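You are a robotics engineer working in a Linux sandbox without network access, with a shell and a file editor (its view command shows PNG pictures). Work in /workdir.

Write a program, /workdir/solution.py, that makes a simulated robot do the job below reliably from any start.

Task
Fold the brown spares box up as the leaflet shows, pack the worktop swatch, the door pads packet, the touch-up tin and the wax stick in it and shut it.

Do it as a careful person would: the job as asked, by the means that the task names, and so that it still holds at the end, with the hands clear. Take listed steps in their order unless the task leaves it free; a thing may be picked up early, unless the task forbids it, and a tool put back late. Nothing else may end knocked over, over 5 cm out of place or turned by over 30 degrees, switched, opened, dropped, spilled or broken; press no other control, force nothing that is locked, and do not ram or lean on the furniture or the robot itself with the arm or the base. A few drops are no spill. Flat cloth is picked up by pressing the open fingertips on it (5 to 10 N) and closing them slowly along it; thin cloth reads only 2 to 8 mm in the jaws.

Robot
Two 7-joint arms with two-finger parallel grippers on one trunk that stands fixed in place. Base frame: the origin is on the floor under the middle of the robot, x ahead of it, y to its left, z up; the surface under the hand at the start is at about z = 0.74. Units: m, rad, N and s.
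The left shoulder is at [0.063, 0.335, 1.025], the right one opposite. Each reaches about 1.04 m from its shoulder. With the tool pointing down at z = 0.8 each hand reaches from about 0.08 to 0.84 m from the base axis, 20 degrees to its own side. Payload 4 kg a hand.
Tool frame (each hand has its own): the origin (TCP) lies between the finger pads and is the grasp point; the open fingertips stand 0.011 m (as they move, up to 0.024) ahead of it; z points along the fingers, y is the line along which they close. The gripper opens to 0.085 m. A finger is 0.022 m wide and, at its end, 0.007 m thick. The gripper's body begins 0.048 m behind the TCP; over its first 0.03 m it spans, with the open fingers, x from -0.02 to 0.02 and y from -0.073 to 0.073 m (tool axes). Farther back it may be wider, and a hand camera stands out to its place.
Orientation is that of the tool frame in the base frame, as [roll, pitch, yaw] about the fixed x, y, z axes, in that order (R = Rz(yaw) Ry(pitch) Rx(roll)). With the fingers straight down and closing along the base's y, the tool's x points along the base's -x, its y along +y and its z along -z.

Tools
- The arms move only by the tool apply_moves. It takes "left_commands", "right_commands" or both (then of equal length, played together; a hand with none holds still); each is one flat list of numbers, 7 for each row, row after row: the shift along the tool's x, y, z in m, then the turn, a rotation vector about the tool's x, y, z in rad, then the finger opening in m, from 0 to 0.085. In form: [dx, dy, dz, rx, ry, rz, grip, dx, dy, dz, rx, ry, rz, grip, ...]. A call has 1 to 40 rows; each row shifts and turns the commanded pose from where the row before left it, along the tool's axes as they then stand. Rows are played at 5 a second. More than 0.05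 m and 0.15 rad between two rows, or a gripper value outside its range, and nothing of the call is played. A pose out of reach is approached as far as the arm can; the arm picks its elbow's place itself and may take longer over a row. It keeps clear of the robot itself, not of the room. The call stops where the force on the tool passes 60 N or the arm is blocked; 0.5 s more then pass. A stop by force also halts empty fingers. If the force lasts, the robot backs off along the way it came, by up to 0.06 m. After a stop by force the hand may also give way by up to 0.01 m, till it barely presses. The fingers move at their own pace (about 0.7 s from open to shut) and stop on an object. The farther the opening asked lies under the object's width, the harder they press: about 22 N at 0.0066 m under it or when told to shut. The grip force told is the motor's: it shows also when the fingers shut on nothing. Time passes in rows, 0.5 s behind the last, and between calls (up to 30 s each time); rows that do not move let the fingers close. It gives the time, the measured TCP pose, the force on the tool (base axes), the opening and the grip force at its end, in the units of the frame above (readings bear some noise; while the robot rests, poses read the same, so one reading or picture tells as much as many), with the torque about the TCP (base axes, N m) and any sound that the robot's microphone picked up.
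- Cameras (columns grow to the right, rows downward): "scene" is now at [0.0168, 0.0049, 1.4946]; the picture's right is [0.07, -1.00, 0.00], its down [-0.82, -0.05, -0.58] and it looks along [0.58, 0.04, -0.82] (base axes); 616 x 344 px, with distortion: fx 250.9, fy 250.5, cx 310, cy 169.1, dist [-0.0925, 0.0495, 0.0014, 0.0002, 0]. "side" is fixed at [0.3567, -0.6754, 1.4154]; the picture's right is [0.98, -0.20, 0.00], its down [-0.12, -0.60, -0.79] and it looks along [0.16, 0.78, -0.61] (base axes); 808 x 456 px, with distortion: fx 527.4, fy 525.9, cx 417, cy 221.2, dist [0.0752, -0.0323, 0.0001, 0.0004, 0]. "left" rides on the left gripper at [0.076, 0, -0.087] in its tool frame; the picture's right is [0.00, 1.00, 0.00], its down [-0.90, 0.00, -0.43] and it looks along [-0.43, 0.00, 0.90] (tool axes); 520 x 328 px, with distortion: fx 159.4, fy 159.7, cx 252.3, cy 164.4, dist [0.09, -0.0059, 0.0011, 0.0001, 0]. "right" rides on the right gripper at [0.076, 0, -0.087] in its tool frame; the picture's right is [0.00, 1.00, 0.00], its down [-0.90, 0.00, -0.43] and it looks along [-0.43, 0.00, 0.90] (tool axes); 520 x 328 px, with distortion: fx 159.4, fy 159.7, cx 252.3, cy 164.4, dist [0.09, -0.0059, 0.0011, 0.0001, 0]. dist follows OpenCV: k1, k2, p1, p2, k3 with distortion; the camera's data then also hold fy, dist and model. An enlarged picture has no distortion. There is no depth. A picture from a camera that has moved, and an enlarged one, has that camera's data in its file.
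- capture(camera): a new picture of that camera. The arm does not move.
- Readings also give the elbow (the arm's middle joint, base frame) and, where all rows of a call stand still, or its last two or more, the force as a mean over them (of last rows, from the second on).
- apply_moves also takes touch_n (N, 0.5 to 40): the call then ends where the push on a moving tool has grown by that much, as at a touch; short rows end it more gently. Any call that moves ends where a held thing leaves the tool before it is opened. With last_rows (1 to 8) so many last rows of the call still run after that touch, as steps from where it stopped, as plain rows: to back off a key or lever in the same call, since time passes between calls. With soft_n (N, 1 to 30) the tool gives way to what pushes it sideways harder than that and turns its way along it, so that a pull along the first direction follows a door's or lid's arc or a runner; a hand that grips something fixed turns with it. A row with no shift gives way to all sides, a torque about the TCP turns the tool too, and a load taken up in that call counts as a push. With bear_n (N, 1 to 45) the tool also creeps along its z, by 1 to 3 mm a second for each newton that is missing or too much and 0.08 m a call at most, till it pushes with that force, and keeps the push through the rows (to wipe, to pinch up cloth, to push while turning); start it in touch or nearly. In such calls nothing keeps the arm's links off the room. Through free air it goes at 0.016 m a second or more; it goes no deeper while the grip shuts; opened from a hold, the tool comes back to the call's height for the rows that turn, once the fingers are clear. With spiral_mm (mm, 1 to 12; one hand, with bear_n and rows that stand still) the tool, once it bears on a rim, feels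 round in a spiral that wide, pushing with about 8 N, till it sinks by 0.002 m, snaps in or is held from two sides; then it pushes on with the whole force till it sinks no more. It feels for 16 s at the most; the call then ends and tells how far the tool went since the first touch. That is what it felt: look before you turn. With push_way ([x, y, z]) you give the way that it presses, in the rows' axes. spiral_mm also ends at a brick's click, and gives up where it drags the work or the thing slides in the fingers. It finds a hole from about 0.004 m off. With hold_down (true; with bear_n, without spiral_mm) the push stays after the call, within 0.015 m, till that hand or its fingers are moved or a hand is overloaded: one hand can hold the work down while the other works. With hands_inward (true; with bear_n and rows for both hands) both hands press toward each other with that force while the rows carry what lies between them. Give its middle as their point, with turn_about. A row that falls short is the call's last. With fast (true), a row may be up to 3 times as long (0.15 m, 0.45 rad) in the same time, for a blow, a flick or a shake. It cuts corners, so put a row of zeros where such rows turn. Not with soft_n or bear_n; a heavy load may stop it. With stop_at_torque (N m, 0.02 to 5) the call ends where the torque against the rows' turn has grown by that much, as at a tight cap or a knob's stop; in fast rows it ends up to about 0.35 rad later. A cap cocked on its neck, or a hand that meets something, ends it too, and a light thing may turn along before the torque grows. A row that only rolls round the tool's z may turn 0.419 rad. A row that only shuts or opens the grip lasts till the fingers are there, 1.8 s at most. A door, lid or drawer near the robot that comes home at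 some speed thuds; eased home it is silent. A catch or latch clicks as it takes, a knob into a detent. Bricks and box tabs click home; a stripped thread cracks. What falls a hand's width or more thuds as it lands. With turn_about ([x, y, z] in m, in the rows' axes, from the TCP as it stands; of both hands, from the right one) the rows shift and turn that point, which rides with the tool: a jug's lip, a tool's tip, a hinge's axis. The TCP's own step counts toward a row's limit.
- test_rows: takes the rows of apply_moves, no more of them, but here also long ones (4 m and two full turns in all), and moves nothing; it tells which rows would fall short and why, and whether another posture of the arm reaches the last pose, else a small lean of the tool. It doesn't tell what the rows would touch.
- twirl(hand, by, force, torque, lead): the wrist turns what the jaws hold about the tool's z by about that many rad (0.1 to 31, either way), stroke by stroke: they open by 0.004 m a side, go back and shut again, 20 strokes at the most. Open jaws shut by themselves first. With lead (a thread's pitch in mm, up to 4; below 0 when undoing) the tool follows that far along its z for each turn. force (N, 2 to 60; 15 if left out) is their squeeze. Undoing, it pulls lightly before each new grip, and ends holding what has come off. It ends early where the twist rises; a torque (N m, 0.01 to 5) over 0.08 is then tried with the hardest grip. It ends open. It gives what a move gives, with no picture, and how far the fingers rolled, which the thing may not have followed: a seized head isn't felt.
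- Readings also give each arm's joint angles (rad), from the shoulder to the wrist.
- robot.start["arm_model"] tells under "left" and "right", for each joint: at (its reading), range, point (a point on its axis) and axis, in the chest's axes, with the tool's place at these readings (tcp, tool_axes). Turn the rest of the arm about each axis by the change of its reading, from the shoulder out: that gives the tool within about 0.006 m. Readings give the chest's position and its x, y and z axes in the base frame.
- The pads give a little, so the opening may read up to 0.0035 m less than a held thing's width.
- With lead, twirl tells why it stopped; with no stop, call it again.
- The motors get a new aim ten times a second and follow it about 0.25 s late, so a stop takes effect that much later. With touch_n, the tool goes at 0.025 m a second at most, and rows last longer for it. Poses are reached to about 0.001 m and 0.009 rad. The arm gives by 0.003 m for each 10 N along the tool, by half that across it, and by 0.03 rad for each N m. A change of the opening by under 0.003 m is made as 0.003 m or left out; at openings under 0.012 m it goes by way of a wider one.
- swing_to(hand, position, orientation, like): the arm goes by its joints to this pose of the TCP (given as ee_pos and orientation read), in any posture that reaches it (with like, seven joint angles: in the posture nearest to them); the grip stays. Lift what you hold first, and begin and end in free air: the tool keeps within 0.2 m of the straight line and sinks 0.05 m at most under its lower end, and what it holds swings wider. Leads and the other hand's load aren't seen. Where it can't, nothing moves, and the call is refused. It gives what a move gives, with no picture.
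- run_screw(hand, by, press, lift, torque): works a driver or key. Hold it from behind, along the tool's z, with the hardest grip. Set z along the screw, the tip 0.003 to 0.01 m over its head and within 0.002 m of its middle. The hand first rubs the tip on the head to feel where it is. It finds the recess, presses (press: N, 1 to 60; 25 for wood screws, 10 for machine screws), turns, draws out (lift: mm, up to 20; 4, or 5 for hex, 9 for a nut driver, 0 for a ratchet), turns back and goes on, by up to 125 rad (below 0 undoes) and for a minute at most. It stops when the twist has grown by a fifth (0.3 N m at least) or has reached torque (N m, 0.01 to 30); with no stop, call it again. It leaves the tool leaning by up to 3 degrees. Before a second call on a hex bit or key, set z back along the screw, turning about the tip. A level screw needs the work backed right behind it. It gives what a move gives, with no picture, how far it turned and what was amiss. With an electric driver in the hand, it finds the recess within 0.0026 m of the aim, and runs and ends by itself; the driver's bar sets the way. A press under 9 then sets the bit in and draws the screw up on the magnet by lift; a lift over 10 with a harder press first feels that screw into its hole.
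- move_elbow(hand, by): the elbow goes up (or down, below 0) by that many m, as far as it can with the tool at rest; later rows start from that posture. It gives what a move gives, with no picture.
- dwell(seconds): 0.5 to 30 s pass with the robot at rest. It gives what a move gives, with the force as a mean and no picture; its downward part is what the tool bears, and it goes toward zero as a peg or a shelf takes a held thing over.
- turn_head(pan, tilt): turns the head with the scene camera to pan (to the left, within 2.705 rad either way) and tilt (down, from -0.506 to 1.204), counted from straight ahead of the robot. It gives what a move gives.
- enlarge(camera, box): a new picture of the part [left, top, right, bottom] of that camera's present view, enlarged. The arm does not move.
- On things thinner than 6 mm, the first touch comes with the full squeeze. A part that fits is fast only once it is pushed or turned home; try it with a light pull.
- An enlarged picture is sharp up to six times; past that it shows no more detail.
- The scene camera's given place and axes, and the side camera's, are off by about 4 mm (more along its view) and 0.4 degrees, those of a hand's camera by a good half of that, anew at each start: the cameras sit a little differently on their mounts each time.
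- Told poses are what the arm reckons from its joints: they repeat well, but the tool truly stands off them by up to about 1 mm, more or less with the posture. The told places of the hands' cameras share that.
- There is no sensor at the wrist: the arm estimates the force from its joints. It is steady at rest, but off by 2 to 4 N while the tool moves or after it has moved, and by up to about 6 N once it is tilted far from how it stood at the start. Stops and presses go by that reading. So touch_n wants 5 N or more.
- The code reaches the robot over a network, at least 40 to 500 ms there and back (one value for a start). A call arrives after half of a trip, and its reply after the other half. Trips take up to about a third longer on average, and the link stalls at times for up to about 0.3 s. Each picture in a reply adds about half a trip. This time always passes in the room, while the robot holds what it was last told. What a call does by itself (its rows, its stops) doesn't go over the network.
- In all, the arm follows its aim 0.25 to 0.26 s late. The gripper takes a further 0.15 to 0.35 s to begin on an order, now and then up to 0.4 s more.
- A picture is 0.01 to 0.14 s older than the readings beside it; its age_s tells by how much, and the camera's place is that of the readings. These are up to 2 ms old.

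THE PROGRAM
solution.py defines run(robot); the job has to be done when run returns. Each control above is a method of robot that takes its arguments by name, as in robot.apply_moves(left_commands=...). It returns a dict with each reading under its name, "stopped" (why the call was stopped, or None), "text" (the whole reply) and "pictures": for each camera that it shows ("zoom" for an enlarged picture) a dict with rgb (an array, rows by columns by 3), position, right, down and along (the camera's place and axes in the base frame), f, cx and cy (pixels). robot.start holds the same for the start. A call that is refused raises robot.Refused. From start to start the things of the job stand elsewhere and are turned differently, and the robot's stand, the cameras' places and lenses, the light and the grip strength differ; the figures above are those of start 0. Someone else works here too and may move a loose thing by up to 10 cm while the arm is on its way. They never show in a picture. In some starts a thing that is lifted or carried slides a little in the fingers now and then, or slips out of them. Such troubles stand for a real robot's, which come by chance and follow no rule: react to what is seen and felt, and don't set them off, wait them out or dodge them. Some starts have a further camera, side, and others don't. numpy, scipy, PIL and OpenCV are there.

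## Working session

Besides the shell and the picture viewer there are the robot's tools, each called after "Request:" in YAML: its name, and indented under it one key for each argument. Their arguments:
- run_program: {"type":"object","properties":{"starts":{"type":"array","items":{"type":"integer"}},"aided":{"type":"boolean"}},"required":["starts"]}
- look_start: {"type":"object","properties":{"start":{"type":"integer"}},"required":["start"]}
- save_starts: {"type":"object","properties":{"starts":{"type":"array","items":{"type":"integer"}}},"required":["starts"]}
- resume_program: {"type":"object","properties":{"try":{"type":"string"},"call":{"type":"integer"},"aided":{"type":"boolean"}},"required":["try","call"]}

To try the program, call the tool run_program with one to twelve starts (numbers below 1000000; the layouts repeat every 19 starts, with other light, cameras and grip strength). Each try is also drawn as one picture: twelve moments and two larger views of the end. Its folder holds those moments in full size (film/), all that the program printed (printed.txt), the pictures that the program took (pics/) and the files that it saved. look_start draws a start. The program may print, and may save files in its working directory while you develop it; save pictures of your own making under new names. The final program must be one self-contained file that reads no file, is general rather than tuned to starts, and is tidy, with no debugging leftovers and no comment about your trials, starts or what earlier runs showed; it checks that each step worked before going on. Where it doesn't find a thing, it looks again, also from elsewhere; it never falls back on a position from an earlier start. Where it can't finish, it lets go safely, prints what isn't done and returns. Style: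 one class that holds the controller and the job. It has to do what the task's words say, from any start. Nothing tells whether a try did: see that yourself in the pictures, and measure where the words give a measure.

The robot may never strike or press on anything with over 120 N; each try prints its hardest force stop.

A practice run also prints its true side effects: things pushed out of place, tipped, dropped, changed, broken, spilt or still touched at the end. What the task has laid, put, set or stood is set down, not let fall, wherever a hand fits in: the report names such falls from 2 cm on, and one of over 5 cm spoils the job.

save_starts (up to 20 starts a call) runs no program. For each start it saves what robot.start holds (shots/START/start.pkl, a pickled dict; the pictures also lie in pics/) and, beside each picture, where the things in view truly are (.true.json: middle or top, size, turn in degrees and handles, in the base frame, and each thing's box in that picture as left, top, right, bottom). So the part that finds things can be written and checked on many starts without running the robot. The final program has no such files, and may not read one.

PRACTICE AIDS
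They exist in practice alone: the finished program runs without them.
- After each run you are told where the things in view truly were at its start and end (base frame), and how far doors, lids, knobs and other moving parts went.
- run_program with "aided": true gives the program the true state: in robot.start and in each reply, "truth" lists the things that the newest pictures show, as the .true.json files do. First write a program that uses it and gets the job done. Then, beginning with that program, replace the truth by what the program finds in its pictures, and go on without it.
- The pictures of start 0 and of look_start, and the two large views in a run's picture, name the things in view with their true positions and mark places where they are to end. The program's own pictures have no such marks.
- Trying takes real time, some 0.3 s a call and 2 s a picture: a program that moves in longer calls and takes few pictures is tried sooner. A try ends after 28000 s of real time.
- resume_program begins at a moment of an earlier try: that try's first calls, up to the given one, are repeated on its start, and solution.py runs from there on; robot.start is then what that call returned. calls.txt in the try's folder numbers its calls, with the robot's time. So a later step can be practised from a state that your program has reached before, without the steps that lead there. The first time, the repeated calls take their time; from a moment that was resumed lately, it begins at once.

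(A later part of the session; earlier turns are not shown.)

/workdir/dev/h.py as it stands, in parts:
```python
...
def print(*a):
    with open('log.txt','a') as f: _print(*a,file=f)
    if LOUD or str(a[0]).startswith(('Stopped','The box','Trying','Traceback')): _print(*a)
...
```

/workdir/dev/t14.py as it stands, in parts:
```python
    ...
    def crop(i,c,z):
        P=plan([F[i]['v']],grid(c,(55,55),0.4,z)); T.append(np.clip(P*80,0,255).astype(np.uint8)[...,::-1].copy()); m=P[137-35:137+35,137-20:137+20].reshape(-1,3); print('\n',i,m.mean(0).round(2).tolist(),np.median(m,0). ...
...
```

Request:
run_program:
  starts: [2023,2024,2025,2026,2027,2028,2029]

```text
start 2023: the program ran to its end; ended at 1048 s after 579 calls; force stops 0; side effects: none; picture: runs/099_start2023/film.png
truly, at the start (base frame, m): brown spares box middle [0.515, 0.031, 0.741], turned 179.0 degrees; worktop swatch middle [0.485, 0.404, 0.75], turned 103.0 degrees; brown spares box inside top [0.514, 0.029, 0.743], turned 179.0 degrees; door pads packet middle [0.656, -0.354, 0.75], turned -139.0 degrees; touch-up tin middle [0.686, 0.33, 0.753], turned -95.0 degrees; wax stick middle [0.787, 0.247, 0.749], turned 10.0 degrees; brown spares box lid middle [0.509, -0.192, 0.741], turned to 0.0 degrees (shut 90.0, open 0.0); brown spares box back wall middle [0.512, -0.083, 0.741], turned to -0.0 degrees (shut 90.0, open 0.0); brown spares box left lid wing middle [0.617, -0.198, 0.741], turned to 0.0 degrees (shut 90.0, open 0.0); brown spares box left back ear middle [0.631, -0.085, 0.741], turned to 0.0 degrees (shut 90.0, open 0.0); brown spares box right lid wing middle [0.4, -0.193, 0.741], turned to 0.0 degrees (shut 90.0, open 0.0); brown spares box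 right back ear middle [0.393, -0.079, 0.741], turned to 0.0 degrees (shut 90.0, open 0.0); brown spares box lid flap middle [0.506, -0.297, 0.741], turned to 0.0 degrees (shut 90.0, open 0.0); brown spares box left side middle [0.634, 0.028, 0.741], turned to 0.0 degrees (shut 90.0, open 0.0); brown spares box right side middle [0.395, 0.034, 0.741], turned to 0.0 degrees (shut 90.0, open 0.0); brown spares box inner wall middle [0.519, 0.207, 0.741], turned to -0.0 degrees (shut 90.0, open 0.0)
truly, at the end (base frame, m): brown spares box middle [0.467, 0.062, 0.741], turned 179.0 degrees; worktop swatch middle [0.44, 0.095, 0.753], turned -90.0 degrees; brown spares box inside top [0.467, 0.06, 0.743], turned 179.0 degrees; door pads packet middle [0.494, 0.028, 0.753], turned 90.0 degrees; touch-up tin middle [0.433, 0.02, 0.756], turned -17.0 degrees; wax stick middle [0.505, 0.091, 0.752], turned 0.0 degrees; brown spares box wall top middle [0.468, 0.146, 0.797], turned to 88.7 degrees (shut 90.0, open 0.0); brown spares box front wall middle [0.468, 0.149, 0.769], turned to 89.5 degrees (shut 90.0, open 0.0); brown spares box right front ear middle [0.406, 0.146, 0.769], turned to 89.6 degrees (shut 90.0, open 0.0); brown spares box inner wall middle [0.468, 0.142, 0.77], turned to 90.6 degrees (shut 90.0, open 0.0); brown spares box lid flap middle [0.468, 0.138, 0.767], turned to 87.8 degrees (shut 90.0, open 0.0); brown spares box left front ear middle [0.531, 0.145, 0.769], turned to 89.6 degrees (shut 90.0, open 0.0); brown spares box lid middle [0.467, 0.057, 0.793], turned to 92.3 degrees (shut 90.0, open 0.0); brown spares box right lid wing middle [0.383, 0.061, 0.772], turned to 96.7 degrees (shut 90.0, open 0.0); brown spares box right side middle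 [0.376, 0.063, 0.769], turned to 89.5 degrees (shut 90.0, open 0.0); brown spares box left lid wing middle [0.552, 0.059, 0.772], turned to 97.4 degrees (shut 90.0, open 0.0)
truly, parts that move: brown spares box lid turns from 90 (shut) to 0 (open) degrees: 0 at the start, -0.4 to 92.3 on the way, 92.3 at the end; brown spares box back wall turns from 90 (shut) to 0 (open) degrees: -0 at the start, -0.5 to 90.5 on the way, 90 at the end; brown spares box left lid wing turns from 90 (shut) to 0 (open) degrees: 0 at the start, 0 to 170.1 on the way, 97.4 at the end; brown spares box left back ear turns from 90 (shut) to 0 (open) degrees: 0 at the start, -44.7 to 159.9 on the way, 89.6 at the end; brown spares box right lid wing turns from 90 (shut) to 0 (open) degrees: 0 at the start, 0 to 168.7 on the way, 96.7 at the end; brown spares box right back ear turns from 90 (shut) to 0 (open) degrees: 0 at the start, -39.6 to 163.1 on the way, 89.6 at the end; brown spares box lid flap turns from 90 (shut) to 0 (open) degrees: 0 at the start, 0 to 100.8 on the way, 87.8 at the end; brown spares box left side turns from 90 (shut) to 0 (open) degrees: 0 at the start, 0 to 151.1 on the way, 89.1 at the end
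Trying to pack the door pads packet: the door pads packet slipped out.
Trying to pack the touch-up tin: the move was stopped: stopped in row 6 (left hand): the held thing left the tool; the commanded pose is now the measured one.
The box is folded, packed and shut.

start 2024: the program ran to its end; ended at 919 s after 480 calls; force stops 0; side effects: none; picture: runs/099_start2024/film.png
truly, at the start (base frame, m): brown spares box middle [0.525, 0.057, 0.741], turned 179.0 degrees; worktop swatch middle [0.807, 0.258, 0.75], turned -91.0 degrees; brown spares box inside top [0.525, 0.055, 0.743], turned 179.0 degrees; door pads packet middle [0.513, -0.407, 0.75], turned 58.0 degrees; touch-up tin middle [0.704, 0.335, 0.753], turned 13.0 degrees; wax stick middle [0.674, 0.462, 0.749], turned 27.0 degrees; brown spares box lid middle [0.52, -0.167, 0.741], turned to 0.0 degrees (shut 90.0, open 0.0); brown spares box back wall middle [0.522, -0.058, 0.741], turned to -0.0 degrees (shut 90.0, open 0.0); brown spares box left lid wing middle [0.628, -0.173, 0.741], turned to 0.0 degrees (shut 90.0, open 0.0); brown spares box right lid wing middle [0.411, -0.168, 0.741], turned to 0.0 degrees (shut 90.0, open 0.0); brown spares box left back ear middle [0.641, -0.059, 0.741], turned to 0.0 degrees (shut 90.0, open 0.0); brown spares box lid flap middle [0.517, -0.271, 0.741], turned to 0.0 degrees (shut 90.0, open 0.0); brown spares box right back ear middle [0.403, -0.053, 0.741], turned to 0.0 degrees (shut 90.0, open 0.0); brown spares box inner wall middle [0.529, 0.232, 0.741], turned to -0.0 degrees (shut 90.0, open 0.0); brown spares box wall top middle [0.528, 0.202, 0.741], turned to -0.0 degrees (shut 90.0, open 0.0); brown spares box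 front wall middle [0.528, 0.171, 0.741], turned to -0.0 degrees (shut 90.0, open 0.0)
truly, at the end (base frame, m): brown spares box middle [0.518, 0.063, 0.741], turned 179.0 degrees; worktop swatch middle [0.49, 0.093, 0.753], turned -91.0 degrees; brown spares box inside top [0.518, 0.061, 0.743], turned 179.0 degrees; door pads packet middle [0.545, 0.026, 0.753], turned -90.0 degrees; touch-up tin middle [0.484, 0.023, 0.756], turned 43.0 degrees; wax stick middle [0.557, 0.092, 0.752], turned -1.0 degrees; brown spares box wall top middle [0.519, 0.146, 0.797], turned to 88.4 degrees (shut 90.0, open 0.0); brown spares box front wall middle [0.519, 0.15, 0.769], turned to 89.5 degrees (shut 90.0, open 0.0); brown spares box right front ear middle [0.456, 0.147, 0.769], turned to 89.6 degrees (shut 90.0, open 0.0); brown spares box inner wall middle [0.519, 0.143, 0.77], turned to 90.9 degrees (shut 90.0, open 0.0); brown spares box lid flap middle [0.519, 0.139, 0.767], turned to 87.8 degrees (shut 90.0, open 0.0); brown spares box left front ear middle [0.581, 0.146, 0.769], turned to 89.6 degrees (shut 90.0, open 0.0); brown spares box lid middle [0.518, 0.058, 0.793], turned to 92.3 degrees (shut 90.0, open 0.0); brown spares box right lid wing middle [0.433, 0.062, 0.772], turned to 95.3 degrees (shut 90.0, open 0.0); brown spares box right side middle [0.426, 0.064, 0.769], turned to 89.5 degrees (shut 90.0, open 0.0); brown spares box left lid wing middle [0.601, 0.06, 0.772], turned to 98.9 degrees (shut 90.0, open 0.0)
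truly, parts that move: brown spares box lid turns from 90 (shut) to 0 (open) degrees: 0 at the start, -0.3 to 92.3 on the way, 92.3 at the end; brown spares box back wall turns from 90 (shut) to 0 (open) degrees: -0 at the start, -0.1 to 90.5 on the way, 90 at the end; brown spares box left lid wing turns from 90 (shut) to 0 (open) degrees: 0 at the start, 0 to 172 on the way, 98.9 at the end; brown spares box right lid wing turns from 90 (shut) to 0 (open) degrees: 0 at the start, 0 to 166 on the way, 95.3 at the end; brown spares box left back ear turns from 90 (shut) to 0 (open) degrees: 0 at the start, -46.5 to 158.7 on the way, 89.6 at the end; brown spares box lid flap turns from 90 (shut) to 0 (open) degrees: 0 at the start, 0 to 102.9 on the way, 87.8 at the end; brown spares box right back ear turns from 90 (shut) to 0 (open) degrees: 0 at the start, -37.4 to 160.9 on the way, 89.6 at the end; brown spares box inner wall turns from 90 (shut) to 0 (open) degrees: -0 at the start, -0 to 124.7 on the way, 90.9 at the end
The box is folded, packed and shut.

start 2025: the program ran to its end; ended at 1029 s after 522 calls; force stops 0; side effects: none; picture: runs/099_start2025/film.png
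truly, at the start (base frame, m): brown spares box middle [0.521, 0.159, 0.741], turned -172.0 degrees; worktop swatch middle [0.582, 0.429, 0.75], turned -84.0 degrees; brown spares box inside top [0.521, 0.157, 0.743], turned -172.0 degrees; door pads packet middle [0.65, -0.327, 0.75], turned -84.0 degrees; touch-up tin middle [0.745, 0.543, 0.753], turned -67.0 degrees; wax stick middle [0.762, 0.412, 0.749], turned -21.0 degrees; brown spares box inner wall middle [0.496, 0.332, 0.741], turned to -0.0 degrees (shut 90.0, open 0.0); brown spares box right back ear middle [0.419, 0.03, 0.741], turned to 0.0 degrees (shut 90.0, open 0.0); brown spares box wall top middle [0.5, 0.302, 0.741], turned to -0.0 degrees (shut 90.0, open 0.0); brown spares box left front ear middle [0.623, 0.287, 0.741], turned to -0.0 degrees (shut 90.0, open 0.0); brown spares box right lid wing middle [0.446, -0.081, 0.741], turned to 0.0 degrees (shut 90.0, open 0.0); brown spares box front wall middle [0.505, 0.272, 0.741], turned to -0.0 degrees (shut 90.0, open 0.0); brown spares box right side middle [0.403, 0.142, 0.741], turned to -0.0 degrees (shut 90.0, open 0.0); brown spares box back wall middle [0.537, 0.045, 0.741], turned to -0.0 degrees (shut 90.0, open 0.0); brown spares box lid middle [0.553, -0.062, 0.741], turned to 0.0 degrees (shut 90.0, open 0.0); brown spares box right front ear middle [0.387, 0.253, 0.741], turned to -0.0 degrees (shut 90.0, open 0.0)
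truly, at the end (base frame, m): brown spares box middle [0.514, 0.064, 0.741], turned -180.0 degrees; worktop swatch middle [0.488, 0.093, 0.753], turned -89.0 degrees; brown spares box inside top [0.514, 0.062, 0.743], turned -180.0 degrees; door pads packet middle [0.545, 0.027, 0.753], turned -90.0 degrees; touch-up tin middle [0.482, 0.019, 0.756], turned -44.0 degrees; wax stick middle [0.552, 0.093, 0.752], turned 0.0 degrees; brown spares box wall top middle [0.513, 0.147, 0.796], turned to 90.7 degrees (shut 90.0, open 0.0); brown spares box front wall middle [0.513, 0.15, 0.769], turned to 89.5 degrees (shut 90.0, open 0.0); brown spares box right front ear middle [0.451, 0.146, 0.769], turned to 89.6 degrees (shut 90.0, open 0.0); brown spares box inner wall middle [0.513, 0.143, 0.769], turned to 88.5 degrees (shut 90.0, open 0.0); brown spares box lid flap middle [0.513, 0.14, 0.767], turned to 87.8 degrees (shut 90.0, open 0.0); brown spares box left front ear middle [0.576, 0.147, 0.769], turned to 89.6 degrees (shut 90.0, open 0.0); brown spares box lid middle [0.514, 0.059, 0.793], turned to 92.4 degrees (shut 90.0, open 0.0); brown spares box right lid wing middle [0.43, 0.06, 0.772], turned to 97.1 degrees (shut 90.0, open 0.0); brown spares box right side middle [0.422, 0.063, 0.769], turned to 89.5 degrees (shut 90.0, open 0.0); brown spares box left lid wing middle [0.598, 0.062, 0.772], turned to 98.8 degrees (shut 90.0, open 0.0)
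truly, parts that move: brown spares box inner wall turns from 90 (shut) to 0 (open) degrees: -0 at the start, -0 to 124.7 on the way, 88.5 at the end; brown spares box right back ear turns from 90 (shut) to 0 (open) degrees: 0 at the start, -36.2 to 159.4 on the way, 89.6 at the end; brown spares box wall top turns from 90 (shut) to 0 (open) degrees: -0 at the start, -0 to 93.1 on the way, 90.7 at the end; brown spares box left front ear turns from 90 (shut) to 0 (open) degrees: -0 at the start, -44 to 160.3 on the way, 89.6 at the end; brown spares box right lid wing turns from 90 (shut) to 0 (open) degrees: 0 at the start, 0 to 168.7 on the way, 97.1 at the end; brown spares box front wall turns from 90 (shut) to 0 (open) degrees: -0 at the start, -0 to 91 on the way, 89.5 at the end; brown spares box right side turns from 90 (shut) to 0 (open) degrees: -0 at the start, -0.1 to 148.9 on the way, 89.5 at the end; brown spares box back wall turns from 90 (shut) to 0 (open) degrees: -0 at the start, -0.1 to 90.5 on the way, 89.9 at the end
The box is folded, packed and shut.

start 2026: the program ran to its end; ended at 916 s after 501 calls; force stops 0; side effects: none; picture: runs/099_start2026/film.png
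truly, at the start (base frame, m): brown spares box middle [0.505, -0.101, 0.741], turned -12.0 degrees; worktop swatch middle [0.419, 0.272, 0.75], turned 73.0 degrees; brown spares box inside top [0.506, -0.099, 0.743], turned -12.0 degrees; door pads packet middle [0.43, -0.363, 0.75], turned -168.0 degrees; touch-up tin middle [0.446, 0.399, 0.753], turned -10.0 degrees; wax stick middle [0.561, 0.341, 0.749], turned 172.0 degrees; brown spares box left side middle [0.389, -0.075, 0.741], turned to -0.0 degrees (shut 90.0, open 0.0); brown spares box front wall middle [0.481, -0.212, 0.741], turned to -0.0 degrees (shut 90.0, open 0.0); brown spares box left front ear middle [0.365, -0.185, 0.741], turned to -0.0 degrees (shut 90.0, open 0.0); brown spares box lid flap middle [0.576, 0.219, 0.741], turned to 0.0 degrees (shut 90.0, open 0.0); brown spares box left lid wing middle [0.448, 0.144, 0.741], turned to 0.0 degrees (shut 90.0, open 0.0); brown spares box wall top middle [0.474, -0.242, 0.741], turned to -0.0 degrees (shut 90.0, open 0.0); brown spares box back wall middle [0.53, 0.011, 0.741], turned to -0.0 degrees (shut 90.0, open 0.0); brown spares box left back ear middle [0.413, 0.035, 0.741], turned to 0.0 degrees (shut 90.0, open 0.0); brown spares box lid middle [0.554, 0.117, 0.741], turned to 0.0 degrees (shut 90.0, open 0.0); brown spares box inner wall middle [0.468, -0.272, 0.741], turned to -0.0 degrees (shut 90.0, open 0.0)
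truly, at the end (base frame, m): brown spares box middle [0.465, -0.076, 0.741], turned 1.0 degrees; worktop swatch middle [0.437, -0.106, 0.753], turned 91.0 degrees; brown spares box inside top [0.465, -0.074, 0.743], turned 1.0 degrees; door pads packet middle [0.491, -0.042, 0.753], turned 91.0 degrees; touch-up tin middle [0.431, -0.037, 0.756], turned -74.0 degrees; wax stick middle [0.505, -0.106, 0.752], turned -179.0 degrees; brown spares box wall top middle [0.467, -0.16, 0.797], turned to 87.9 degrees (shut 90.0, open 0.0); brown spares box left front ear middle [0.405, -0.161, 0.769], turned to 89.6 degrees (shut 90.0, open 0.0); brown spares box front wall middle [0.467, -0.163, 0.769], turned to 89.5 degrees (shut 90.0, open 0.0); brown spares box inner wall middle [0.467, -0.156, 0.77], turned to 91.3 degrees (shut 90.0, open 0.0); brown spares box lid flap middle [0.467, -0.152, 0.767], turned to 87.8 degrees (shut 90.0, open 0.0); brown spares box right front ear middle [0.529, -0.158, 0.769], turned to 89.6 degrees (shut 90.0, open 0.0); brown spares box lid middle [0.465, -0.071, 0.793], turned to 92.3 degrees (shut 90.0, open 0.0); brown spares box left lid wing middle [0.38, -0.076, 0.772], turned to 96.9 degrees (shut 90.0, open 0.0); brown spares box left side middle [0.373, -0.078, 0.769], turned to 89.5 degrees (shut 90.0, open 0.0); brown spares box right lid wing middle [0.549, -0.072, 0.772], turned to 98.0 degrees (shut 90.0, open 0.0)
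truly, parts that move: brown spares box left side turns from 90 (shut) to 0 (open) degrees: -0 at the start, -0 to 148.9 on the way, 89.5 at the end; brown spares box front wall turns from 90 (shut) to 0 (open) degrees: -0 at the start, -0 to 91.2 on the way, 89.5 at the end; brown spares box left front ear turns from 90 (shut) to 0 (open) degrees: -0 at the start, -35.9 to 159.2 on the way, 89.6 at the end; brown spares box lid flap turns from 90 (shut) to 0 (open) degrees: 0 at the start, 0 to 104.3 on the way, 87.8 at the end; brown spares box left lid wing turns from 90 (shut) to 0 (open) degrees: 0 at the start, 0 to 169.1 on the way, 96.9 at the end; brown spares box wall top turns from 90 (shut) to 0 (open) degrees: -0 at the start, -0 to 92.8 on the way, 87.9 at the end; brown spares box back wall turns from 90 (shut) to 0 (open) degrees: -0 at the start, -0.1 to 90.5 on the way, 90 at the end; brown spares box left back ear turns from 90 (shut) to 0 (open) degrees: 0 at the start, -35.9 to 160.7 on the way, 89.6 at the end
Trying to pack the wax stick: the move was stopped: stopped in row 10 (left hand): the held thing left the tool; the commanded pose is now the measured one.
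The box is folded, packed and shut.

start 2027: the program ran to its end; ended at 854 s after 478 calls; force stops 0; side effects: none; picture: runs/099_start2027/film.png
truly, at the start (base frame, m): brown spares box middle [0.497, -0.053, 0.741], turned 154.0 degrees; worktop swatch middle [0.506, 0.371, 0.75], turned -102.0 degrees; brown spares box inside top [0.496, -0.054, 0.743], turned 154.0 degrees; door pads packet middle [0.583, -0.382, 0.75], turned 8.0 degrees; touch-up tin middle [0.396, 0.244, 0.753], turned -90.0 degrees; wax stick middle [0.703, 0.188, 0.749], turned -135.0 degrees; brown spares box left back ear middle [0.555, -0.206, 0.741], turned to 0.0 degrees (shut 90.0, open 0.0); brown spares box back wall middle [0.447, -0.155, 0.741], turned to -0.0 degrees (shut 90.0, open 0.0); brown spares box left lid wing middle [0.496, -0.304, 0.741], turned to 0.0 degrees (shut 90.0, open 0.0); brown spares box lid middle [0.4, -0.254, 0.741], turned to -0.0 degrees (shut 90.0, open 0.0); brown spares box left side middle [0.604, -0.105, 0.741], turned to -0.0 degrees (shut 90.0, open 0.0); brown spares box inner wall middle [0.574, 0.105, 0.741], turned to -0.0 degrees (shut 90.0, open 0.0); brown spares box right back ear middle [0.341, -0.102, 0.741], turned to 0.0 degrees (shut 90.0, open 0.0); brown spares box right lid wing middle [0.301, -0.209, 0.741], turned to 0.0 degrees (shut 90.0, open 0.0); brown spares box right front ear middle [0.439, 0.101, 0.741], turned to -0.0 degrees (shut 90.0, open 0.0); brown spares box wall top middle [0.56, 0.078, 0.741], turned to -0.0 degrees (shut 90.0, open 0.0)
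truly, at the end (base frame, m): brown spares box middle [0.465, 0.061, 0.741], turned -180.0 degrees; worktop swatch middle [0.435, 0.093, 0.753], turned -90.0 degrees; brown spares box inside top [0.465, 0.06, 0.743], turned -180.0 degrees; door pads packet middle [0.492, 0.025, 0.753], turned -90.0 degrees; touch-up tin middle [0.43, 0.022, 0.756], turned -45.0 degrees; wax stick middle [0.503, 0.093, 0.752], turned -180.0 degrees; brown spares box wall top middle [0.464, 0.145, 0.797], turned to 88.2 degrees (shut 90.0, open 0.0); brown spares box front wall middle [0.464, 0.148, 0.769], turned to 89.5 degrees (shut 90.0, open 0.0); brown spares box right front ear middle [0.402, 0.144, 0.769], turned to 89.6 degrees (shut 90.0, open 0.0); brown spares box inner wall middle [0.464, 0.141, 0.77], turned to 91.1 degrees (shut 90.0, open 0.0); brown spares box lid flap middle [0.464, 0.138, 0.767], turned to 87.8 degrees (shut 90.0, open 0.0); brown spares box left front ear middle [0.526, 0.145, 0.769], turned to 89.6 degrees (shut 90.0, open 0.0); brown spares box lid middle [0.465, 0.056, 0.793], turned to 92.3 degrees (shut 90.0, open 0.0); brown spares box right lid wing middle [0.38, 0.058, 0.772], turned to 96.5 degrees (shut 90.0, open 0.0); brown spares box right side middle [0.373, 0.061, 0.769], turned to 89.5 degrees (shut 90.0, open 0.0); brown spares box left lid wing middle [0.548, 0.06, 0.772], turned to 98.9 degrees (shut 90.0, open 0.0)
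truly, parts that move: brown spares box left back ear turns from 90 (shut) to 0 (open) degrees: 0 at the start, -40.6 to 160.4 on the way, 89.6 at the end; brown spares box back wall turns from 90 (shut) to 0 (open) degrees: -0 at the start, -0.1 to 90.5 on the way, 90 at the end; brown spares box left lid wing turns from 90 (shut) to 0 (open) degrees: 0 at the start, 0 to 172 on the way, 98.9 at the end; brown spares box lid turns from 90 (shut) to 0 (open) degrees: -0 at the start, -0.4 to 92.3 on the way, 92.3 at the end; brown spares box left side turns from 90 (shut) to 0 (open) degrees: -0 at the start, -0 to 150.1 on the way, 89.1 at the end; brown spares box inner wall turns from 90 (shut) to 0 (open) degrees: -0 at the start, -0 to 124 on the way, 91.1 at the end; brown spares box right back ear turns from 90 (shut) to 0 (open) degrees: 0 at the start, -41.4 to 162.7 on the way, 89.6 at the end; brown spares box right lid wing turns from 90 (shut) to 0 (open) degrees: 0 at the start, 0 to 168.5 on the way, 96.5 at the end
The box is folded, packed and shut.

start 2028: the program ran to its end; ended at 1028 s after 544 calls; force stops 0; side effects: none; picture: runs/099_start2028/film.png
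truly, at the start (base frame, m): brown spares box middle [0.471, 0.035, 0.741], turned -176.0 degrees; worktop swatch middle [0.468, 0.37, 0.75], turned -162.0 degrees; brown spares box inside top [0.471, 0.033, 0.743], turned -176.0 degrees; door pads packet middle [0.54, -0.441, 0.75], turned -119.0 degrees; touch-up tin middle [0.597, 0.271, 0.753], turned -119.0 degrees; wax stick middle [0.755, 0.199, 0.749], turned 65.0 degrees; brown spares box lid middle [0.485, -0.188, 0.741], turned to 0.0 degrees (shut 90.0, open 0.0); brown spares box back wall middle [0.478, -0.079, 0.741], turned to -0.0 degrees (shut 90.0, open 0.0); brown spares box left lid wing middle [0.594, -0.185, 0.741], turned to 0.0 degrees (shut 90.0, open 0.0); brown spares box left back ear middle [0.597, -0.07, 0.741], turned to 0.0 degrees (shut 90.0, open 0.0); brown spares box lid flap middle [0.492, -0.292, 0.741], turned to 0.0 degrees (shut 90.0, open 0.0); brown spares box right lid wing middle [0.377, -0.198, 0.741], turned to 0.0 degrees (shut 90.0, open 0.0); brown spares box right back ear middle [0.359, -0.085, 0.741], turned to 0.0 degrees (shut 90.0, open 0.0); brown spares box left side middle [0.59, 0.042, 0.741], turned to 0.0 degrees (shut 90.0, open 0.0); brown spares box inner wall middle [0.46, 0.21, 0.741], turned to -0.0 degrees (shut 90.0, open 0.0); brown spares box right side middle [0.352, 0.027, 0.741], turned to -0.0 degrees (shut 90.0, open 0.0)
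truly, at the end (base frame, m): brown spares box middle [0.466, 0.067, 0.741], turned 179.0 degrees; worktop swatch middle [0.437, 0.101, 0.753], turned -91.0 degrees; brown spares box inside top [0.466, 0.066, 0.743], turned 179.0 degrees; door pads packet middle [0.491, 0.029, 0.753], turned 89.0 degrees; touch-up tin middle [0.431, 0.026, 0.756], turned -77.0 degrees; wax stick middle [0.504, 0.095, 0.752], turned -2.0 degrees; brown spares box wall top middle [0.468, 0.151, 0.796], turned to 91.7 degrees (shut 90.0, open 0.0); brown spares box right front ear middle [0.405, 0.152, 0.769], turned to 89.6 degrees (shut 90.0, open 0.0); brown spares box front wall middle [0.468, 0.154, 0.769], turned to 89.5 degrees (shut 90.0, open 0.0); brown spares box inner wall middle [0.467, 0.147, 0.769], turned to 87.5 degrees (shut 90.0, open 0.0); brown spares box lid flap middle [0.467, 0.144, 0.767], turned to 87.8 degrees (shut 90.0, open 0.0); brown spares box left front ear middle [0.53, 0.149, 0.769], turned to 89.6 degrees (shut 90.0, open 0.0); brown spares box lid middle [0.466, 0.062, 0.793], turned to 92.3 degrees (shut 90.0, open 0.0); brown spares box right lid wing middle [0.381, 0.067, 0.772], turned to 96.1 degrees (shut 90.0, open 0.0); brown spares box right side middle [0.374, 0.069, 0.769], turned to 89.5 degrees (shut 90.0, open 0.0); brown spares box left lid wing middle [0.549, 0.063, 0.772], turned to 98.4 degrees (shut 90.0, open 0.0)
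truly, parts that move: brown spares box lid turns from 90 (shut) to 0 (open) degrees: 0 at the start, -0.7 to 92.3 on the way, 92.3 at the end; brown spares box back wall turns from 90 (shut) to 0 (open) degrees: -0 at the start, -0.1 to 90.5 on the way, 90 at the end; brown spares box left lid wing turns from 90 (shut) to 0 (open) degrees: 0 at the start, 0 to 171.4 on the way, 98.4 at the end; brown spares box left back ear turns from 90 (shut) to 0 (open) degrees: 0 at the start, -40.5 to 163.2 on the way, 89.6 at the end; brown spares box lid flap turns from 90 (shut) to 0 (open) degrees: 0 at the start, 0 to 106.2 on the way, 87.8 at the end; brown spares box right lid wing turns from 90 (shut) to 0 (open) degrees: 0 at the start, 0 to 167.3 on the way, 96.1 at the end; brown spares box right back ear turns from 90 (shut) to 0 (open) degrees: 0 at the start, -40.7 to 161.1 on the way, 89.6 at the end; brown spares box left side turns from 90 (shut) to 0 (open) degrees: 0 at the start, 0 to 150 on the way, 89.4 at the end
Trying to fold the far side up: the fingers slipped off the card's edge.
Trying to fold the far side up: the fingers slipped off the card's edge.
The box is folded, packed and shut.

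start 2029: the program ran to its end; ended at 986 s after 500 calls; force stops 0; side effects: none; picture: runs/099_start2029/film.png
truly, at the start (base frame, m): brown spares box middle [0.599, 0.112, 0.741], turned 167.0 degrees; worktop swatch middle [0.795, 0.302, 0.75], turned 44.0 degrees; brown spares box inside top [0.598, 0.11, 0.743], turned 167.0 degrees; door pads packet middle [0.575, -0.325, 0.75], turned -92.0 degrees; touch-up tin middle [0.491, 0.361, 0.753], turned -88.0 degrees; wax stick middle [0.676, 0.381, 0.749], turned -124.0 degrees; brown spares box right lid wing middle [0.441, -0.084, 0.741], turned to 0.0 degrees (shut 90.0, open 0.0); brown spares box right back ear middle [0.457, 0.03, 0.741], turned to 0.0 degrees (shut 90.0, open 0.0); brown spares box lid middle [0.547, -0.105, 0.741], turned to 0.0 degrees (shut 90.0, open 0.0); brown spares box right front ear middle [0.509, 0.249, 0.741], turned to -0.0 degrees (shut 90.0, open 0.0); brown spares box back wall middle [0.572, 0.001, 0.741], turned to -0.0 degrees (shut 90.0, open 0.0); brown spares box inner wall middle [0.639, 0.283, 0.741], turned to -0.0 degrees (shut 90.0, open 0.0); brown spares box right side middle [0.483, 0.14, 0.741], turned to 0.0 degrees (shut 90.0, open 0.0); brown spares box wall top middle [0.632, 0.253, 0.741], turned to -0.0 degrees (shut 90.0, open 0.0); brown spares box lid flap middle [0.523, -0.207, 0.741], turned to 0.0 degrees (shut 90.0, open 0.0); brown spares box front wall middle [0.625, 0.223, 0.741], turned to -0.0 degrees (shut 90.0, open 0.0)
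truly, at the end (base frame, m): brown spares box middle [0.464, 0.066, 0.741], turned -180.0 degrees; worktop swatch middle [0.437, 0.096, 0.753], turned 90.0 degrees; brown spares box inside top [0.464, 0.064, 0.743], turned -180.0 degrees; door pads packet middle [0.493, 0.031, 0.753], turned -90.0 degrees; touch-up tin middle [0.43, 0.022, 0.756], turned -46.0 degrees; wax stick middle [0.504, 0.095, 0.752], turned -180.0 degrees; brown spares box wall top middle [0.464, 0.15, 0.797], turned to 90.1 degrees (shut 90.0, open 0.0); brown spares box front wall middle [0.464, 0.153, 0.769], turned to 89.5 degrees (shut 90.0, open 0.0); brown spares box right front ear middle [0.401, 0.149, 0.769], turned to 89.6 degrees (shut 90.0, open 0.0); brown spares box inner wall middle [0.464, 0.146, 0.769], turned to 89.2 degrees (shut 90.0, open 0.0); brown spares box lid flap middle [0.464, 0.142, 0.767], turned to 87.8 degrees (shut 90.0, open 0.0); brown spares box left front ear middle [0.526, 0.15, 0.769], turned to 89.6 degrees (shut 90.0, open 0.0); brown spares box lid middle [0.464, 0.061, 0.793], turned to 92.3 degrees (shut 90.0, open 0.0); brown spares box right lid wing middle [0.379, 0.063, 0.772], turned to 96.0 degrees (shut 90.0, open 0.0); brown spares box right side middle [0.372, 0.066, 0.769], turned to 89.5 degrees (shut 90.0, open 0.0); brown spares box left lid wing middle [0.548, 0.064, 0.772], turned to 98.6 degrees (shut 90.0, open 0.0)
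truly, parts that move: brown spares box right lid wing turns from 90 (shut) to 0 (open) degrees: 0 at the start, 0 to 166.8 on the way, 96 at the end; brown spares box right back ear turns from 90 (shut) to 0 (open) degrees: 0 at the start, -44.2 to 161.3 on the way, 89.6 at the end; brown spares box lid turns from 90 (shut) to 0 (open) degrees: 0 at the start, -0.4 to 92.3 on the way, 92.3 at the end; brown spares box right front ear turns from 90 (shut) to 0 (open) degrees: -0 at the start, -44.3 to 160.1 on the way, 89.6 at the end; brown spares box back wall turns from 90 (shut) to 0 (open) degrees: -0 at the start, -0.1 to 90.5 on the way, 90 at the end; brown spares box inner wall turns from 90 (shut) to 0 (open) degrees: -0 at the start, -0 to 125.1 on the way, 89.2 at the end; brown spares box right side turns from 90 (shut) to 0 (open) degrees: 0 at the start, -0.1 to 150.9 on the way, 89.5 at the end; brown spares box wall top turns from 90 (shut) to 0 (open) degrees: -0 at the start, -0 to 94 on the way, 90.1 at the end
Trying to pack the worktop swatch: the grasp missed the worktop swatch.
The box is folded, packed and shut.
```

View /workdir/runs/099_start2023/film.png

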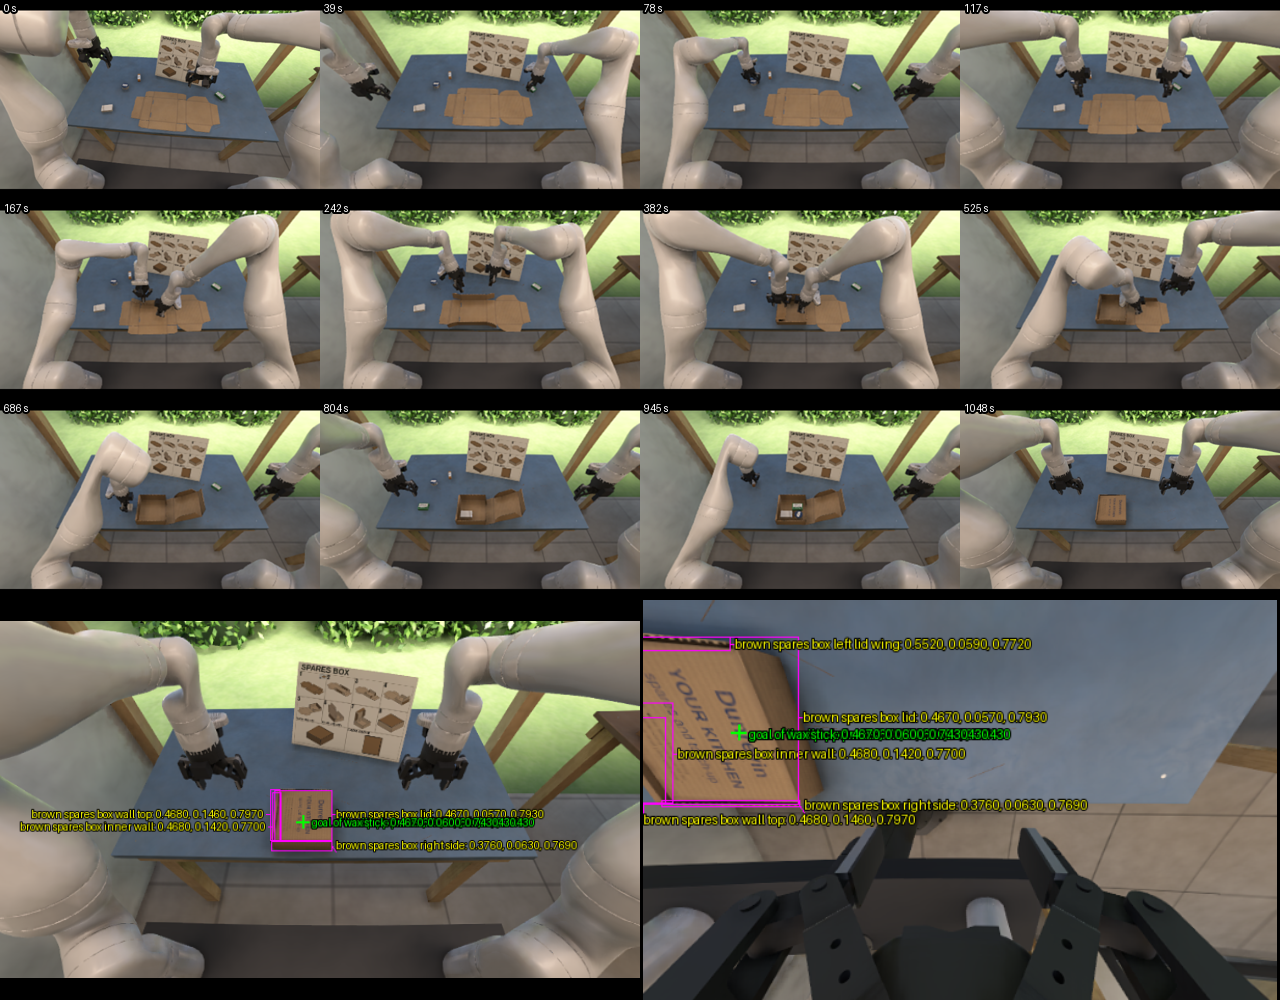

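View /workdir/runs/099_start2028/film.png

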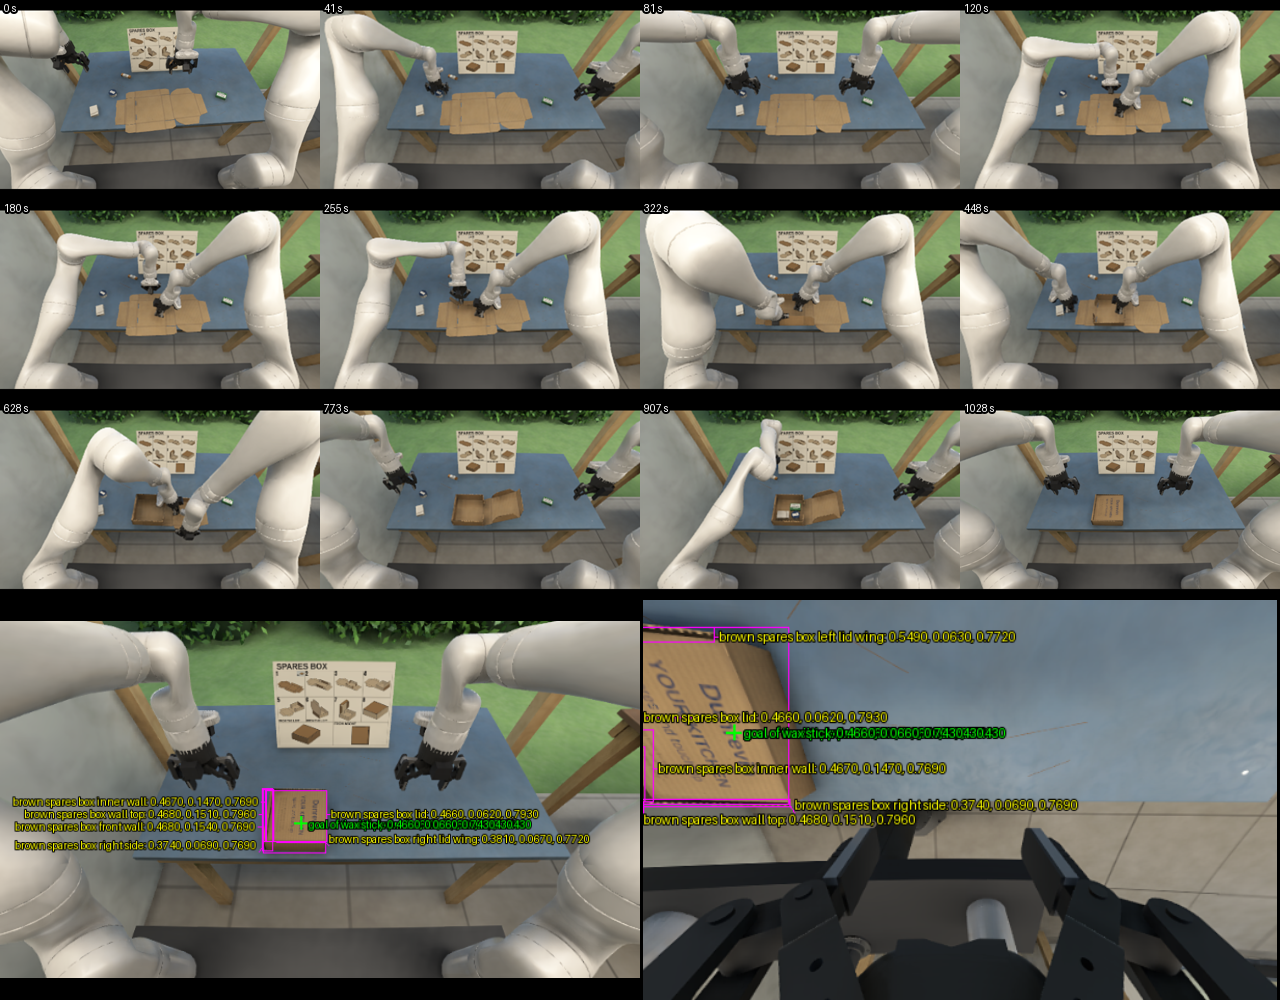

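```bash
cd /workdir
for r in runs/098_start202* runs/099_start202*; do echo "== $r"; cat $r/printed.txt; done; ls runs/099_start2023 runs/099_start2023/film
```

```text
== runs/098_start2020
The box is folded, packed and shut.
== runs/098_start2021
The box is folded, packed and shut.
== runs/098_start2022
The box is folded, packed and shut.
== runs/099_start2023
Trying to pack the door pads packet: the door pads packet slipped out.
Trying to pack the touch-up tin: the move was stopped: stopped in row 6 (left hand): the held thing left the tool; the commanded pose is now the measured one.
The box is folded, packed and shut.
== runs/099_start2024
The box is folded, packed and shut.
== runs/099_start2025
The box is folded, packed and shut.
== runs/099_start2026
Trying to pack the wax stick: the move was stopped: stopped in row 10 (left hand): the held thing left the tool; the commanded pose is now the measured one.
The box is folded, packed and shut.
== runs/099_start2027
The box is folded, packed and shut.
== runs/099_start2028
Trying to fold the far side up: the fingers slipped off the card's edge.
Trying to fold the far side up: the fingers slipped off the card's edge.
The box is folded, packed and shut.
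== runs/099_start2029
Trying to pack the worktop swatch: the grasp missed the worktop swatch.
The box is folded, packed and shut.
runs/099_start2023:
calls.txt
film
film.png
pics
printed.txt
solution.py

runs/099_start2023/film:
00_0s.png
01_39s.png
02_78s.png
03_117s.png
04_167s.png
05_242s.png
06_382s.png
07_525s.png
08_686s.png
09_804s.png
10_945s.png
11_1048s.png
```

```bash
cd /workdir && python3 - <<'EOF'
import glob
from PIL import Image, ImageDraw
runs=sorted(glob.glob('runs/098_start202*'))+sorted(glob.glob('runs/099_start202*'))
W,H=300,240
m=Image.new('RGB',(W*5,H*4))
for i,r in enumerate(runs):
    fs=sorted(glob.glob(r+'/film/*.png'))
    for j,f in enumerate(fs[-2:]):
        im=Image.open(f).convert('RGB')
        w,h=im.size
        c=im.crop((int(w*.33),int(h*.33),int(w*.67),int(h*.33)+int(w*.34*H/W))).resize((W,H),Image.LANCZOS)
        ImageDraw.Draw(c).text((4,4),r[-4:]+' '+f.split('_')[-1][:-4],fill=(255,255,0))
        m.paste(c,((i%5)*W,((i//5)*2+j)*H))
m.save('dev/ends_final.png')
print(Image.open(fs[-1]).size)
EOF
grep -n -i -E "left the tool|thud" runs/099_start2023/calls.txt runs/099_start2026/calls.txt runs/099_start2029/calls.txt runs/099_start2028/calls.txt | cut -c1-260 | head -20; sed -n 1,3p runs/099_start2023/calls.txt | cut -c1-250
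```

```text
(640, 400)
1 10.0 s swing_to
2 16.8 s swing_to
3 18.0 s turn_head
```

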